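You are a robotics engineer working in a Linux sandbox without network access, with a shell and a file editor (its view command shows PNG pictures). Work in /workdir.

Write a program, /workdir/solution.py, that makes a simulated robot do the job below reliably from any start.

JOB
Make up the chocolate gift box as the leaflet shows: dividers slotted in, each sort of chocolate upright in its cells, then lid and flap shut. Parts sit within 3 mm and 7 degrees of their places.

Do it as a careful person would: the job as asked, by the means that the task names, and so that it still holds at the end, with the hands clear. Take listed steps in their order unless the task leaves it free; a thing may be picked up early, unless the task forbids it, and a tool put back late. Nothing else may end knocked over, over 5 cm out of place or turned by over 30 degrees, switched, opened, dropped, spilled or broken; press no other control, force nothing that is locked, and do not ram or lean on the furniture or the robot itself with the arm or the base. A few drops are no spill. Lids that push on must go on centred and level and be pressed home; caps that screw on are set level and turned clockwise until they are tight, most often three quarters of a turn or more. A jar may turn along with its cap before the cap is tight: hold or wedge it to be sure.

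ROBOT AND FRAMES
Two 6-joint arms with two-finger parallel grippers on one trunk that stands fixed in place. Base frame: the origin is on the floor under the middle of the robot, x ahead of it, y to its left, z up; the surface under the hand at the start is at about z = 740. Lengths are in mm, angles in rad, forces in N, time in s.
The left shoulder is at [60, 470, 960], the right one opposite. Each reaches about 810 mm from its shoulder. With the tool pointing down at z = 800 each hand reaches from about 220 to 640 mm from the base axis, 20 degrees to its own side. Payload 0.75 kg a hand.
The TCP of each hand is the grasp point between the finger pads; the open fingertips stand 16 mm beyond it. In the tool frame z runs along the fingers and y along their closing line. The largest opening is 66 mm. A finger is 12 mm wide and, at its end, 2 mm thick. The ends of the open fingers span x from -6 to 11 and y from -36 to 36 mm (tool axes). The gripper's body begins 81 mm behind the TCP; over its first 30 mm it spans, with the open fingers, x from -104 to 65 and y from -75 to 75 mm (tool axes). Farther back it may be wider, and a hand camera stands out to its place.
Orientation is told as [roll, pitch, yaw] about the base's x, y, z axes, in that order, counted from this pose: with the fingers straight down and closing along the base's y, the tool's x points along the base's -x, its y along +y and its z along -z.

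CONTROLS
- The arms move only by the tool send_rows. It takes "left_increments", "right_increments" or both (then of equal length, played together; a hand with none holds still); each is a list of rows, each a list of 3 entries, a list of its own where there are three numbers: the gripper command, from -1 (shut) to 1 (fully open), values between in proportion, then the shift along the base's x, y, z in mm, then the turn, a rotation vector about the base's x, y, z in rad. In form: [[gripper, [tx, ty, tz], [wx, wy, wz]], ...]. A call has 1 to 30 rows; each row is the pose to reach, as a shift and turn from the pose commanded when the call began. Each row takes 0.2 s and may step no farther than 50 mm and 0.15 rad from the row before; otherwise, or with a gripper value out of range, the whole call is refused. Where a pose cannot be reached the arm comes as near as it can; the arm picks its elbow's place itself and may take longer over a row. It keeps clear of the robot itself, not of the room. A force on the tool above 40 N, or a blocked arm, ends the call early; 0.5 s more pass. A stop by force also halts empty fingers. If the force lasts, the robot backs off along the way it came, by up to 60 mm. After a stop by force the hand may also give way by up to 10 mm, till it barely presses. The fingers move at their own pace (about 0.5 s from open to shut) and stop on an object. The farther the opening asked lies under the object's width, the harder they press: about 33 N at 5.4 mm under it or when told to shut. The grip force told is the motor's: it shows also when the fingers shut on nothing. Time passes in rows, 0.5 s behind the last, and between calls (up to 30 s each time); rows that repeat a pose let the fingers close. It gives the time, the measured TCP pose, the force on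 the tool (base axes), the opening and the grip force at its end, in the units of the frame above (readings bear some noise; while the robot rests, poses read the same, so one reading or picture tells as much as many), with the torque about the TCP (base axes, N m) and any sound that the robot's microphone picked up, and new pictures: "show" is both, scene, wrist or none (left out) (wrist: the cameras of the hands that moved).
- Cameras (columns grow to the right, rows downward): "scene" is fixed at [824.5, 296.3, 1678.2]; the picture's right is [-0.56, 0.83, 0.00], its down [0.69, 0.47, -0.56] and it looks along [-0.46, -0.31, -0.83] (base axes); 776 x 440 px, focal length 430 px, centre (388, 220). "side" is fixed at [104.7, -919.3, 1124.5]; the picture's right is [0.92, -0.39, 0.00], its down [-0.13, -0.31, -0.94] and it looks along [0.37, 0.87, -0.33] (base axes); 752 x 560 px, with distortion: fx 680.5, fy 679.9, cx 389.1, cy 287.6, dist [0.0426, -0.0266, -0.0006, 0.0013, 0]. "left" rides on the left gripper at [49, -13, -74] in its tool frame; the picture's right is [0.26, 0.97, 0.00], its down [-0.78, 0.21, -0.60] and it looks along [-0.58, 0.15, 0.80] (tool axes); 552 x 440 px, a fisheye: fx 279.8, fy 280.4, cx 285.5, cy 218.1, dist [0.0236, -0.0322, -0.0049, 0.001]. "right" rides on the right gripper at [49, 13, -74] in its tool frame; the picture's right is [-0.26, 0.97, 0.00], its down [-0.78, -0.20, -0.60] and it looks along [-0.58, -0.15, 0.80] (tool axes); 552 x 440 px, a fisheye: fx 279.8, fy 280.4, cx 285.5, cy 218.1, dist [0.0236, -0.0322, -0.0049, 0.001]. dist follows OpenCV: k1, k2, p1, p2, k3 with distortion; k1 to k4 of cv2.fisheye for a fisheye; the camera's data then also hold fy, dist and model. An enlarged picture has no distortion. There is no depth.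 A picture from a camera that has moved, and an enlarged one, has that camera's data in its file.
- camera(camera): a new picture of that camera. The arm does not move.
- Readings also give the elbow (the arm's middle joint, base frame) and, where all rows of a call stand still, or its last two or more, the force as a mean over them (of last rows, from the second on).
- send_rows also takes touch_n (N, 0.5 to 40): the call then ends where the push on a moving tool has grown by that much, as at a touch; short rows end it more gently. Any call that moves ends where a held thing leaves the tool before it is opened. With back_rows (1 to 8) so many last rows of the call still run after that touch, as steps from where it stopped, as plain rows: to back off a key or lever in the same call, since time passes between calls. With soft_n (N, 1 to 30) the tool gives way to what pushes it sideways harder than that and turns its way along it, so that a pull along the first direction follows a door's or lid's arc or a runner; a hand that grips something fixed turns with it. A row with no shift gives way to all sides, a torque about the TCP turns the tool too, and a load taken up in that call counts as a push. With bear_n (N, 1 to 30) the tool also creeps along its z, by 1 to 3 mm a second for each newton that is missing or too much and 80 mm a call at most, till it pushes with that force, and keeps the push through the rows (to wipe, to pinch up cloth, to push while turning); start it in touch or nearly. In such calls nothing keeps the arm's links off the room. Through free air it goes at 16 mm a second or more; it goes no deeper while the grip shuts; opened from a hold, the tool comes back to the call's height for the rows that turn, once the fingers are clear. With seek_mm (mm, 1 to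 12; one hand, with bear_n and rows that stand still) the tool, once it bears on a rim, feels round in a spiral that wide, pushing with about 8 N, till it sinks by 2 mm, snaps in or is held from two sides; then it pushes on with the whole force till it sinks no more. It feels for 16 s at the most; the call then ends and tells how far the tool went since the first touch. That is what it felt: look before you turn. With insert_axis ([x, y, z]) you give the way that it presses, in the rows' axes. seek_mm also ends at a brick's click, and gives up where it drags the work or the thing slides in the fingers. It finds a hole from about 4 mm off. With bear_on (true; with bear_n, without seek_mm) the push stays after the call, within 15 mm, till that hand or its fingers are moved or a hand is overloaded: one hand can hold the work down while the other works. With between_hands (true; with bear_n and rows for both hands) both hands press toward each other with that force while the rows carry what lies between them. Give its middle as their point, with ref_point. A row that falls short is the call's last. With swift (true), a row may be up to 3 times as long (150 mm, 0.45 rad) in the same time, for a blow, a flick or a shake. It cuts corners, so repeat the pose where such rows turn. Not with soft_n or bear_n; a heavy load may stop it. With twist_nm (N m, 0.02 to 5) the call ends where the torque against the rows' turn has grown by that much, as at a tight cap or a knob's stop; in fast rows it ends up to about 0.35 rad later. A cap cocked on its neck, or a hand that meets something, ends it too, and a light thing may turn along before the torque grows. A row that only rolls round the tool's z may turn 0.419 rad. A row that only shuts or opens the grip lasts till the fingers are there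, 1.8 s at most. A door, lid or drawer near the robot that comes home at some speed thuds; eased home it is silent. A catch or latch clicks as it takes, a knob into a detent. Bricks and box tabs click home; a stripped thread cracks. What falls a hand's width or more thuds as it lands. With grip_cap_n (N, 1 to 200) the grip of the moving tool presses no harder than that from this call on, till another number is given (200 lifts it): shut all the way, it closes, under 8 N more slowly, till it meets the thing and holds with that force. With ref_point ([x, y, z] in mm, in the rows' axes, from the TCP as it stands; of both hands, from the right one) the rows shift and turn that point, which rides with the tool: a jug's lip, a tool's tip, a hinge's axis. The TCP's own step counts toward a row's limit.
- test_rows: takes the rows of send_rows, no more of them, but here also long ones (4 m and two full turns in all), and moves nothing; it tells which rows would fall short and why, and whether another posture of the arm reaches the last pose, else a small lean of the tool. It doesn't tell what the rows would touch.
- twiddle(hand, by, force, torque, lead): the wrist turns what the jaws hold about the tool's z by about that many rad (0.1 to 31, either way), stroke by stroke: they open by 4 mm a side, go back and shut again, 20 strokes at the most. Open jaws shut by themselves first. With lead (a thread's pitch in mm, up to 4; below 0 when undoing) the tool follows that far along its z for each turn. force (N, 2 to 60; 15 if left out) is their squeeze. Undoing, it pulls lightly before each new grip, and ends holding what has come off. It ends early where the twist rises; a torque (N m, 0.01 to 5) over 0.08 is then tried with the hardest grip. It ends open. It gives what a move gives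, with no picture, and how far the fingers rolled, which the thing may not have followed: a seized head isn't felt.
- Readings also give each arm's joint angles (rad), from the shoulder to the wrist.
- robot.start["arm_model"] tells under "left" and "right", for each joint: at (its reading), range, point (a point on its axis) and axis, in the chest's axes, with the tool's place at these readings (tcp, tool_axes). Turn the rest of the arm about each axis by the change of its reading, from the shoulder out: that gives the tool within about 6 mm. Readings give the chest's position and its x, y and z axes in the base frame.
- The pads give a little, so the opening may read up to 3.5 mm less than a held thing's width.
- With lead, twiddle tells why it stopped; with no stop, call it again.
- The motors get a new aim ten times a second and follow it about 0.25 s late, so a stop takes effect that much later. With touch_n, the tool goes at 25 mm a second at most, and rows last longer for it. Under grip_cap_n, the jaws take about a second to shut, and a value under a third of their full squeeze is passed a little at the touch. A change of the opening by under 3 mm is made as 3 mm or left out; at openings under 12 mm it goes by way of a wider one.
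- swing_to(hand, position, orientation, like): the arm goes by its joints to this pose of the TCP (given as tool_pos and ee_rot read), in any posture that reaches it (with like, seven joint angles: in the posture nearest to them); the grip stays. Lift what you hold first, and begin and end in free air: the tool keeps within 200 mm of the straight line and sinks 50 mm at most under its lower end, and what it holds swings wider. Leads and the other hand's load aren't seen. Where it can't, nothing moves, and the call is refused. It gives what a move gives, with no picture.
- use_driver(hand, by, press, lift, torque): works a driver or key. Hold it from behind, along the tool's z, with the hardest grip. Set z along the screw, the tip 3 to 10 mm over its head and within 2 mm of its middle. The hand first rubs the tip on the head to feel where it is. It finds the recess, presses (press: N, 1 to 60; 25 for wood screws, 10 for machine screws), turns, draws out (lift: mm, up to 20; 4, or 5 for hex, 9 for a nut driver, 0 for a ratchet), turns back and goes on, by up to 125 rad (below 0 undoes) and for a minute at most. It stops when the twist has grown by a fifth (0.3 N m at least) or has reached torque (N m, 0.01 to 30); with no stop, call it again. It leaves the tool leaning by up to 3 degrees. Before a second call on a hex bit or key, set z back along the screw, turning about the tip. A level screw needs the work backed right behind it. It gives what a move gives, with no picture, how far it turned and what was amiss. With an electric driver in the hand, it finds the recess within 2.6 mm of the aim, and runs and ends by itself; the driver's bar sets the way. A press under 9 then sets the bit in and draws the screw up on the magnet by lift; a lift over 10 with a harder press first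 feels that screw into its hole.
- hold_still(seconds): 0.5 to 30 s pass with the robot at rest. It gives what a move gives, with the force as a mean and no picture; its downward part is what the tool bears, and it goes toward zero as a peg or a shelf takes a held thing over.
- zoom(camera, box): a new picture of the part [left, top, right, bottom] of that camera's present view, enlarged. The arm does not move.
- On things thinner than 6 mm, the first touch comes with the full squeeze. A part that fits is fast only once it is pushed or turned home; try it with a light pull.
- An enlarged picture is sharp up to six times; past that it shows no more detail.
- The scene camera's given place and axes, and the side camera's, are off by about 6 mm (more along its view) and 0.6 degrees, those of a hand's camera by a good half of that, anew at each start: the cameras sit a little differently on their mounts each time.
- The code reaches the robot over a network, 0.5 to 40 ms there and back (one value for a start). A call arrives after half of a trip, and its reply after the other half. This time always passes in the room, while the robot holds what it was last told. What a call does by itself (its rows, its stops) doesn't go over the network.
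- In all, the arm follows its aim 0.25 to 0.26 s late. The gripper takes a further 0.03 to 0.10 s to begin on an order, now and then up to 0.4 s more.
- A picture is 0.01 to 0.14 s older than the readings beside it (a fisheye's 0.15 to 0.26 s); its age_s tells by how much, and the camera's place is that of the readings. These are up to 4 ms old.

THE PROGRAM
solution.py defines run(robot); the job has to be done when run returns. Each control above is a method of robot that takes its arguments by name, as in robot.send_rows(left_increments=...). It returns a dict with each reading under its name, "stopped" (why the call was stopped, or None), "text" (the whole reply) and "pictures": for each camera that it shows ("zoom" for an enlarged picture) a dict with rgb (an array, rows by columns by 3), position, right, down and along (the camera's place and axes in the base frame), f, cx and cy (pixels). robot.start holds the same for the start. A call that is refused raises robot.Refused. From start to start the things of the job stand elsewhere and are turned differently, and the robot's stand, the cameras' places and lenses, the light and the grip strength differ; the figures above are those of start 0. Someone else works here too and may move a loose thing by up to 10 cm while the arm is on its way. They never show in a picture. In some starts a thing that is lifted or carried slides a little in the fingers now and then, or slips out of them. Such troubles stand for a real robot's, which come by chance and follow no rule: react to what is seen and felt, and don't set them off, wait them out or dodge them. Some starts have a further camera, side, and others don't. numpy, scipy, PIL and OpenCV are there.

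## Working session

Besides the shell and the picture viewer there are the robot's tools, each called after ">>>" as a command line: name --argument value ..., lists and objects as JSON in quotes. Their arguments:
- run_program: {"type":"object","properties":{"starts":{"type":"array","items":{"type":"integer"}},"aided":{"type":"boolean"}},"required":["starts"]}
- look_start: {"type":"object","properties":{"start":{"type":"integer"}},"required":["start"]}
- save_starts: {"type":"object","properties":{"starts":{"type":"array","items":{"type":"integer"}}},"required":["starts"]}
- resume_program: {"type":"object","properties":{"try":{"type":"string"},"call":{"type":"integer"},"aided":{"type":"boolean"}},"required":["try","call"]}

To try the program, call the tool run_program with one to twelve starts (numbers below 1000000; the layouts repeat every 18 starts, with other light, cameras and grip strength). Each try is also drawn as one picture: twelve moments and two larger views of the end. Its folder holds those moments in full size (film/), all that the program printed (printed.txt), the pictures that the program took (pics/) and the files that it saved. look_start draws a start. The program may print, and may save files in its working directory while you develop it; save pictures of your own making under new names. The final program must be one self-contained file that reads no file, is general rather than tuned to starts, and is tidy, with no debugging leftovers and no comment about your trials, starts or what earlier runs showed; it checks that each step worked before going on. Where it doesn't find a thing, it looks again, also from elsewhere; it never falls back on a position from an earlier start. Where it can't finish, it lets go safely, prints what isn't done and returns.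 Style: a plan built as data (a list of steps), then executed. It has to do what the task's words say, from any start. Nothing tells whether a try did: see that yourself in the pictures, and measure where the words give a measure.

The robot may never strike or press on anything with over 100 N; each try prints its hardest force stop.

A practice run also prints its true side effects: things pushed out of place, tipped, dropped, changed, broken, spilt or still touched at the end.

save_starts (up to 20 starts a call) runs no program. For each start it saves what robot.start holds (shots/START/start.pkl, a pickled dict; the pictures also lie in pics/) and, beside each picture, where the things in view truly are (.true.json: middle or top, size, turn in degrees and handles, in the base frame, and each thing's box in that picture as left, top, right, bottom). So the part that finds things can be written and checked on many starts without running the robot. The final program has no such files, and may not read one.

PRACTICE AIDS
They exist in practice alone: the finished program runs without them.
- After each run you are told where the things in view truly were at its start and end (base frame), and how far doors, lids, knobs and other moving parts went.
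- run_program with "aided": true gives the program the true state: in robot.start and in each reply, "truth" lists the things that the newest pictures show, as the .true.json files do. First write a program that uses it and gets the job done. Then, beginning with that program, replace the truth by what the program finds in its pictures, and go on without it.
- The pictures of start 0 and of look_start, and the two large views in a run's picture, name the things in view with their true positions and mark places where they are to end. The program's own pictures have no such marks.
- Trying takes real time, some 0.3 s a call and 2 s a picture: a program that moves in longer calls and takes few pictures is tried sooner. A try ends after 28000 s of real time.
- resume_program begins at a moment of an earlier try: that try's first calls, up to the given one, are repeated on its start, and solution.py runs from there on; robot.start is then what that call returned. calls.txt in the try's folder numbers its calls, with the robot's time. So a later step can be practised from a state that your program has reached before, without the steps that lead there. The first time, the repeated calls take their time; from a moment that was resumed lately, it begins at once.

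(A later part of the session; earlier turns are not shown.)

```bash
cd /workdir && ls && wc -l src/*.py
```

```text
dev.py
e1.py
e10.py
e11.py
e12.py
e13.py
e14.py
e15.py
e2.py
e3.py
e4.py
e5.py
e6.py
e7.py
e8.py
e9.py
ed.py
kin0.pkl
lib0.py
m
mk.sh
mock.py
mont.py
off.py
pics
r.py
res.py
runs
sh.py
shots
solution.py
src
start0
t1.py
t10.py
t11.py
t12.py
t13.py
t14.py
t15.py
t16.py
t17.py
t18.py
t19.py
t2.py
t20.py
t21.py
t22.py
t3.py
t4.py
t5.py
t6.py
t7.py
t8.py
t9.py
v
vis0.py
   95 src/a_base.py
  164 src/b_arm.py
  161 src/c_view.py
  157 src/d_solids.py
  179 src/e_choc.py
  113 src/f_hand.py
   91 src/g_bench.py
  221 src/h_worker.py
  111 src/i_survey.py
  106 src/j_box.py
  142 src/k_div.py
  248 src/l_pack.py
 1788 total
```

```bash
cd /workdir && cat src/a_base.py src/b_arm.py src/c_view.py
```

```text
"""Makes up the chocolate gift box: dividers, chocolates, lid and flap.

The arms are soft and their readings are some millimetres and degrees off, so every
fine move is steered by fitting models of the parts to the hand cameras' pictures.
Lengths are in mm, angles in rad, and poses are 4 x 4 matrices.
"""
from copy import copy
from dataclasses import dataclass, field
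from itertools import product

import cv2
import numpy as np
from numpy.linalg import inv, norm
from scipy import ndimage
from scipy.optimize import least_squares
from scipy.spatial.transform import Rotation

TABLE = 740.0
UP = np.array([0.0, 0.0, 1.0])


class Trouble(Exception):
    """A step did not work out; the message says what was seen."""


# ------------------------------------------------------------------ geometry

def turn(vector):
    return cv2.Rodrigues(np.asarray(vector, float))[0]


def turn_of(matrix):
    return Rotation.from_matrix(matrix).as_rotvec()


def frame(rotation=np.eye(3), origin=(0, 0, 0)):
    pose = np.zeros(rotation.shape[:-2] + (4, 4))
    pose[..., :3, :3], pose[..., :3, 3], pose[..., 3, 3] = rotation, origin, 1
    return pose


def flat(x, y, z, yaw=0.0):
    return frame(turn([0, 0, yaw]), [x, y, z])


def nudge(six):
    return frame(turn(six[3:]), six[:3])


def six_of(pose):
    return np.r_[pose[:3, 3], turn_of(pose[:3, :3])]


def shifted(pose, shift):
    return frame(pose[..., :3, :3], pose[..., :3, 3] + shift)


def carry(pose, points):
    """Points moved by a pose, or by each of a stack of poses."""
    origin = pose[:3, 3] if pose.ndim == 2 else pose[:, None, :3, 3]
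    return np.asarray(points, float) @ pose[..., :3, :3].swapaxes(-1, -2) + origin


def unit(vector):
    vector = np.asarray(vector, float)
    return vector / np.maximum(norm(vector, axis=-1, keepdims=True), 1e-9)


def yaw_of(pose):
    return np.arctan2(pose[1, 0], pose[0, 0])


def levelled(pose, height=TABLE):
    return flat(pose[0, 3], pose[1, 3], height, yaw_of(pose))


def wrap(angle, period=2 * np.pi):
    return (angle + period / 2) % period - period / 2


def angle_between(a, b):
    return np.arccos(np.clip(unit(a) @ unit(b), -1, 1))


def turn_onto(a, b):
    """The shortest rotation that takes direction a to direction b."""
    axis = np.cross(a, b)
    if norm(axis) < 1e-9:
        axis = np.cross(a, [0.6, 0.8, 0.0])
    return turn(unit(axis) * angle_between(a, b))


def tool_turn(yaw, pitch=0.0):
    """Fingers down, looking along yaw; a positive pitch leans the wrist toward the camera's side."""
    return turn([0, 0, yaw]) @ turn([0, -pitch, 0]) @ np.diag([-1.0, 1.0, -1.0])


# ------------------------------------------------------------------ arms

UPPER_ARM, FOREARM, HAND, ELBOW_SET = 305.9, 299.6, 199.6, 0.1974
FLANGE = np.array([[0.0, 0, 1], [0, 1, 0], [-1, 0, 0]])
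JOINT_LOW = np.array([-1.9, -1.0, 0.62, -1.9, 0.25, -2.95])
JOINT_HIGH = np.array([1.9, 1.19, 2.75, 1.9, 2.12, 2.95])
OPEN = 66.0


def about(axis, angles):
    """Rotations about the x, y or z axis."""
    matrix = np.zeros(np.shape(angles) + (3, 3))
    a, b = (axis + 1) % 3, (axis + 2) % 3
    matrix[..., axis, axis] = 1
    matrix[..., a, a] = matrix[..., b, b] = np.cos(angles)
    matrix[..., b, a], matrix[..., a, b] = np.sin(angles), -np.sin(angles)
    return matrix


def forward(shoulder, joints):
    """The tool pose for six joint angles (or for a stack of them)."""
    q = np.moveaxis(joints, -1, 0)
    upper, fore = about(2, q[0]) @ about(1, q[1] + ELBOW_SET), about(2, q[0]) @ about(1, q[1] + q[2] - np.pi / 2)
    rotation = fore @ about(0, q[3]) @ about(1, q[4]) @ about(0, q[5]) @ FLANGE
    return frame(rotation, shoulder + UPPER_ARM * upper[..., 2] + FOREARM * fore[..., 0] + HAND * rotation[..., 2])


def inverse(shoulder, pose):
    """Joint angles for a tool pose (or a stack of poses), elbow up."""
    w = pose[..., :3, 3] - HAND * pose[..., :3, 2] - shoulder
    waist, level, far = np.arctan2(w[..., 1], w[..., 0]), norm(w[..., :2], axis=-1), norm(w, axis=-1)
    upper = np.arctan2(level, w[..., 2]) - np.arccos(
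        np.clip((UPPER_ARM ** 2 + far ** 2 - FOREARM ** 2) / (2 * UPPER_ARM * far), -1, 1))
    bend = np.arccos(np.clip((far ** 2 - UPPER_ARM ** 2 - FOREARM ** 2) / (2 * UPPER_ARM * FOREARM), -1, 1))
    fore = about(2, waist) @ about(1, upper + bend - np.pi / 2)
    m = fore.swapaxes(-1, -2) @ pose[..., :3, :3] @ FLANGE.T
    return np.stack([waist, upper - ELBOW_SET, bend + ELBOW_SET, np.arctan2(m[..., 1, 0], -m[..., 2, 0]),
                     np.arccos(np.clip(m[..., 0, 0], -1, 1)), np.arctan2(m[..., 0, 1], m[..., 0, 2])], -1)


def subdivide(start, goal, step=49.0, angle=0.148):
    """Poses along the straight way from start to goal, in steps that a row allows."""
    shift, swing = goal[:3, 3] - start[:3, 3], turn_of(goal[:3, :3] @ start[:3, :3].T)
    count = int(np.ceil(max(norm(shift) / step, norm(swing) / angle, 1e-3)))
    return [frame(turn(swing * k / count) @ start[:3, :3], start[:3, 3] + shift * k / count)
            for k in range(1, count + 1)]


class Arm:
    """One arm. Poses are best estimates of the true ones; joint friction is made up for."""

    def __init__(self, robot, name):
        self.robot, self.name = robot, name
        self.side = 1 if name == "left" else -1
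        self.shoulder = np.add(robot.start["arm_model"][name]["point"][1], robot.start["chest position"])
        self.bias = np.zeros(6)                                 # true joints less read joints
        self.sag = np.array([0, 18, 11, 0, 0, 0]) * 1e-3        # read less commanded, mid-friction
        self.band = np.array([5, 13, 6, 2, 2, 4]) * 1e-3        # half the friction band
        self.last_way = np.zeros(6)
        self.opening, self.cap, self.clicked = OPEN, 200, False
        self.note(robot.start)
        self.command, self.adrift = self.read, True             # adrift: the command is only guessed

    def note(self, reply):
        rotation = Rotation.from_euler("xyz", reply[self.name + "_ee_rot"]).as_matrix() @ tool_turn(0)
        self.read = frame(rotation, reply[self.name + "_tool_pos"])
        self.joints = inverse(self.shoulder, self.read)
        self.width = reply[self.name + "_width"]
        self.clicked |= "click" in reply.get("text", "")
        self.reply = reply

    @property
    def pose(self):
        return self.pose_at(self.joints)

    def pose_at(self, joints):
        return forward(self.shoulder, joints + self.bias)

    def joints_for(self, pose):
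        return inverse(self.shoulder, pose) - self.bias

    def slack(self, pose):
        """How far the joints stay from their limits; below zero the pose is out of reach."""
        q = self.joints_for(pose)
        return np.minimum(q - JOINT_LOW, JOINT_HIGH - q).min(-1)

    def play(self, commands, **options):
        """Sends commanded poses as rows."""
        grip = float(np.clip(2 * self.opening / OPEN - 1, -1, 1))
        while commands:
            rows = []
            for pose in commands[:30]:
                swing = turn_of(pose[:3, :3] @ self.command[:3, :3].T)
                if rows and (norm(swing) > 2.6 or norm(swing - rows[-1][2]) > 0.1495):
                    break
                rows.append([grip, (pose[:3, 3] - self.command[:3, 3]).tolist(), swing.tolist()])
            self.note(self.robot.send_rows(**{self.name + "_increments": rows}, **options))
            if self.reply["stopped"] or "out of reach" in self.reply["text"]:
                self.command, self.adrift = forward(self.shoulder, self.joints - self.sag), True
                self.last_way[:] = 0
                raise Trouble(f"the {self.name} arm stopped: {self.reply['stopped'] or 'out of reach'}")
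            self.command, commands = commands[len(rows) - 1], commands[len(rows):]

    def anchor(self):
        """In free air, sets the robot's own command to a known pose."""
        pose = forward(self.shoulder, self.joints - self.sag)
        angles = Rotation.from_matrix(pose[:3, :3] @ tool_turn(0)).as_euler("xyz")
        self.note(self.robot.swing_to(hand=self.name, position=pose[:3, 3].tolist(), orientation=angles.tolist(),
                                      like=list(self.reply[self.name + "_joint angles"])))
        self.command, self.adrift = pose, False

    def follow(self, path, learn=True, still=6e-4):
        """Runs through joint positions, each joint leading by its friction."""
        began, before = self.joints, self.joints
        commands = [self.command]
        way = np.zeros(6)
        for index, q in enumerate(path):
            way = np.where(abs(q - before) > still, np.sign(q - before), way)
            goals = [q - self.sag + way * self.band]
            if index == 0 and len(path) > 1:
                goals.insert(0, before - self.sag + 0.8 * way * self.band)
            for goal in goals:
                commands += subdivide(commands[-1], forward(self.shoulder, goal))
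            before = q
        self.play(commands[1:] + commands[-1:] * 3)         # rest, as pictures lag behind the readings
        if learn:
            missed = np.clip(self.joints - path[-1], -0.02, 0.02) * (way != 0)
            reversed_nearby = (way * self.last_way < 0) & (abs(path[-1] - began).max() < 0.1)
            wider = np.clip(self.band - 0.15 * missed * way * reversed_nearby, 0.001, 0.02) - self.band
            self.band += wider
            self.sag += np.where(abs(missed) > 0.008, 0.8, [0.6, 0.6, 0.5, 0.5, 0.25, 0.5]) * missed
        self.last_way = np.where(way != 0, way, self.last_way)

    def move(self, *goals, step=12.0, learn=True):
        """Goes along straight ways through the goals."""
        poses = [self.pose]
        for goal in goals:
            poses += subdivide(poses[-1], goal, step, step / 200)
        path = self.joints_for(np.array(poses[1:]))
        if (path < JOINT_LOW - 0.09).any() or (path > JOINT_HIGH + [0, 0.03, 0, 0, 0.07, 0.09]).any():
            raise Trouble(f"the {self.name} arm can't reach there")
        self.follow(path, learn)

    def error(self, goal):
        """How far the hand is from a pose: across the fingers, along them, and in angle."""
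        six = six_of(inv(goal) @ self.pose)
        return np.array([norm(six[:2] + 20 * six[4:2:-1] * [1, -1]), abs(six[2]), norm(six[3:])])

    def settle(self, goal, across=1.0, along=1.5, angle=0.03, tries=4):
        """Moves, then corrects until the readings agree with the goal."""
        for _ in range(tries):
            if (self.error(goal) < [across, along, angle]).all():
                break
            self.move(goal)

    def grip(self, opening, cap=None, rows=3):
        self.opening = opening
        options = {}
        if cap is not None and cap != self.cap:
            self.cap, options = cap, {"grip_cap_n": cap}
        rest = forward(self.shoulder, self.joints - self.sag)
        self.play(subdivide(self.command, rest) + [rest] * (rows - 1), **options)


# ------------------------------------------------------------------ pictures and edge fitting

FINE_REACH = 3.5


class View:
    """An enlarged picture, with the best estimate of the camera's pose."""

    def __init__(self, picture, pose, tint):
        self.rgb = cv2.GaussianBlur(picture["rgb"].astype(np.float32), (0, 0), 0.7)
        self.focal, self.centre = picture["f"], np.array([picture["cx"], picture["cy"]])
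        self.size = np.array(self.rgb.shape[1::-1])
        self.pose = pose
        self.hidden = np.zeros(self.rgb.shape[:2], np.float32)
        red, green, blue = np.moveaxis(self.rgb, -1, 0)
        self.tone = (blue - red) / (blue + red + 12)            # blue high, gold low
        self.gilt = (blue - 0.7 * green) / 100                  # the same, but true to edges beside dark parts
        self.colour = self.rgb / 128
        self.light = np.sqrt(self.rgb.mean(-1) / 255)
        logs = np.log(self.rgb + 4)
        self.chroma = logs[..., ::2] - logs[..., 1:2] - np.float32(tint)    # red and blue over green; table: zero
        self.yellow = -self.chroma[..., 1]
        self.ruddy = self.chroma[..., 0] - 0.15 * self.yellow

    def pixel(self, seen):
        """Pixels of points given in the camera's frame."""
        return seen[..., :2] / np.maximum(seen[..., 2:], 3.0) * self.focal + self.centre

    def spot(self, points):
        return self.pixel(carry(inv(self.pose), points))

    def ray(self, pixels):
        return np.concatenate([(pixels - self.centre) / self.focal, np.ones_like(pixels[..., :1])], -1)

    def ground(self, pixels, height):
        """Where the pixels' rays meet a level plane."""
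        rays = self.ray(np.asarray(pixels, float)) @ self.pose[:3, :3].T
        return self.pose[:3, 3] + rays * (height - self.pose[2, 3]) / np.minimum(rays[..., 2:], -1e-3)

    def plan(self, height):
        """Where each pixel's ray meets a level plane."""
        return self.ground(np.stack(np.meshgrid(*map(np.arange, self.size)), -1), height)

    def clear(self, pixels):
        inside = ((pixels > 3) & (pixels < self.size - 4)).all(-1)
        return inside & (sample(self.hidden, pixels) < 0.1)

    def hide(self, seen):
        """Marks the outline of these points, in the camera's frame, as covered."""
        if (seen[:, 2] > 3).any():
            outline = np.clip(self.pixel(seen), -2e4, 2e4).astype(np.int32)
            cv2.fillConvexPoly(self.hidden, cv2.convexHull(outline), 1.0)

    def without(self, shapes):
        """The same picture with more things, given by their corners, marked as covered."""
        view = copy(self)
        view.hidden = self.hidden.copy()
        for corners in shapes:
            view.hide(carry(inv(self.pose), corners))
        return view


def ramp(values, low, high):
    return np.clip((values - low) / (high - low), 0, 1)


def sample(image, pixels):
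    if pixels.size == 0:
        return np.zeros(pixels.shape[:-1] + image.shape[2:], np.float32)
    grid = pixels.reshape(len(pixels), -1, 2).astype(np.float32)
    values = cv2.remap(image, grid, None, cv2.INTER_LINEAR, borderMode=cv2.BORDER_REPLICATE)
    return values.reshape(pixels.shape[:-1] + image.shape[2:])


def steepest(profiles, offsets, reach):
    """Where each profile rises most (or changes most, if in colour), favouring the middle, and by how much."""
    rise, offsets = profiles[:, 4:] - profiles[:, :-4], offsets[2:-2]
    if rise.ndim == 3:
        rise = np.tanh(3 * norm(rise, axis=2)) / 3
    best = (rise * np.exp(-0.5 * (offsets / reach) ** 2))[:, 1:-1].argmax(1) + 1
    rows = np.arange(len(best))
    before, peak, after = rise[rows, best - 1], rise[rows, best], rise[rows, best + 1]
    fine = np.clip(0.5 * (before - after) / np.minimum(before - 2 * peak + after, -1e-6), -1, 1)
    return offsets[best] + 0.5 * fine, peak


@dataclass
class Edges:
    """Points on a model's edges, with the places where a picture shows them."""
    view: View
    points: np.ndarray
    pixels: np.ndarray
    normals: np.ndarray
    expected: int

    def misses(self, pose):
        """In pixels, or in units of 0.6 mm where those are larger."""
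        seen = carry(pose, self.points)
        grain = np.maximum(0.6 * self.view.focal / seen[:, 2].clip(15), 1)
        return ((self.view.pixel(seen) - self.pixels) * self.normals).sum(1) / grain

    def agreeing(self, pose):
        return int((abs(self.misses(pose)) < 1.2).sum())


def outline(view, pose, corners, spacing=3.0):
    """Points on the outline of a convex shape, their pixels and the outward normals there."""
    pixels = view.pixel(carry(pose, corners))
    hull = cv2.convexHull(pixels.astype(np.float32), returnPoints=False)[:, 0]
    ahead = np.roll(hull, -1)
    sides = pixels[ahead] - pixels[hull]
    run = np.r_[0, np.cumsum(norm(sides, axis=1))]
    side, share = np.divmod(np.interp(np.arange(0.5, run[-1], spacing), run, np.arange(len(run))), 1)
    side = side.astype(int)
    points = corners[hull[side]] + (corners[ahead[side]] - corners[hull[side]]) * share[:, None]
    return points, view.pixel(carry(pose, points)), unit(sides[side, ::-1] * [1, -1])


def find_edges(view, image, points, pixels, normals, reach, least):
    """Looks along each normal for the place where the image rises."""
    offsets = np.arange(-reach - 2, reach + 2.01, 0.5)
    profiles = sample(image, pixels[:, None] + normals[:, None] * offsets[:, None])
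    offset, rise = steepest(profiles, offsets, reach)
    found = rise > least
    return Edges(view, points[found], (pixels + normals * offset[:, None])[found], normals[found], len(points))


def fit(place, find, spread, reaches):
    """Fits parameters so that models lie on their edges.

    place(x) gives the models' poses in their cameras, and find(poses, reach) their edges; spread is
    how far each parameter may be off. Returns the parameters, their uncertainty and the edges.
    """
    spread = np.asarray(spread, float)
    x = np.zeros(len(spread))
    for reach in reaches:
        found = find(place(x * spread), reach)
        scale = max(0.5, reach / 8)

        def misses(x):
            return np.concatenate([edges.misses(pose) for edges, pose in zip(found, place(x * spread))]) / scale

        gaps = misses(x)
        slopes = np.stack([(misses(x + 1e-3 * way) - gaps) / 1e-3 for way in np.eye(len(x))], 1)
        step = np.zeros(len(x))
        for stage in (3, 2, 1, 1, 1, 1):
            weights = 0.3 / (1 + ((gaps + slopes @ step) / stage) ** 2)
            certainty = slopes.T @ (slopes * weights[:, None]) + np.eye(len(x))
            step = -np.linalg.solve(certainty, slopes.T @ (gaps * weights) + x)
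        x += step
    return x * spread, np.sqrt(np.diag(inv(certainty))) * spread, found


def narrowing(reach):
    """Search reaches in pixels, from wide to fine."""
    reaches = [FINE_REACH, 3.0]
    while reaches[0] < reach:
        reaches.insert(0, min(reaches[0] * 1.7, reach))
    return reaches[:1] + reaches
```

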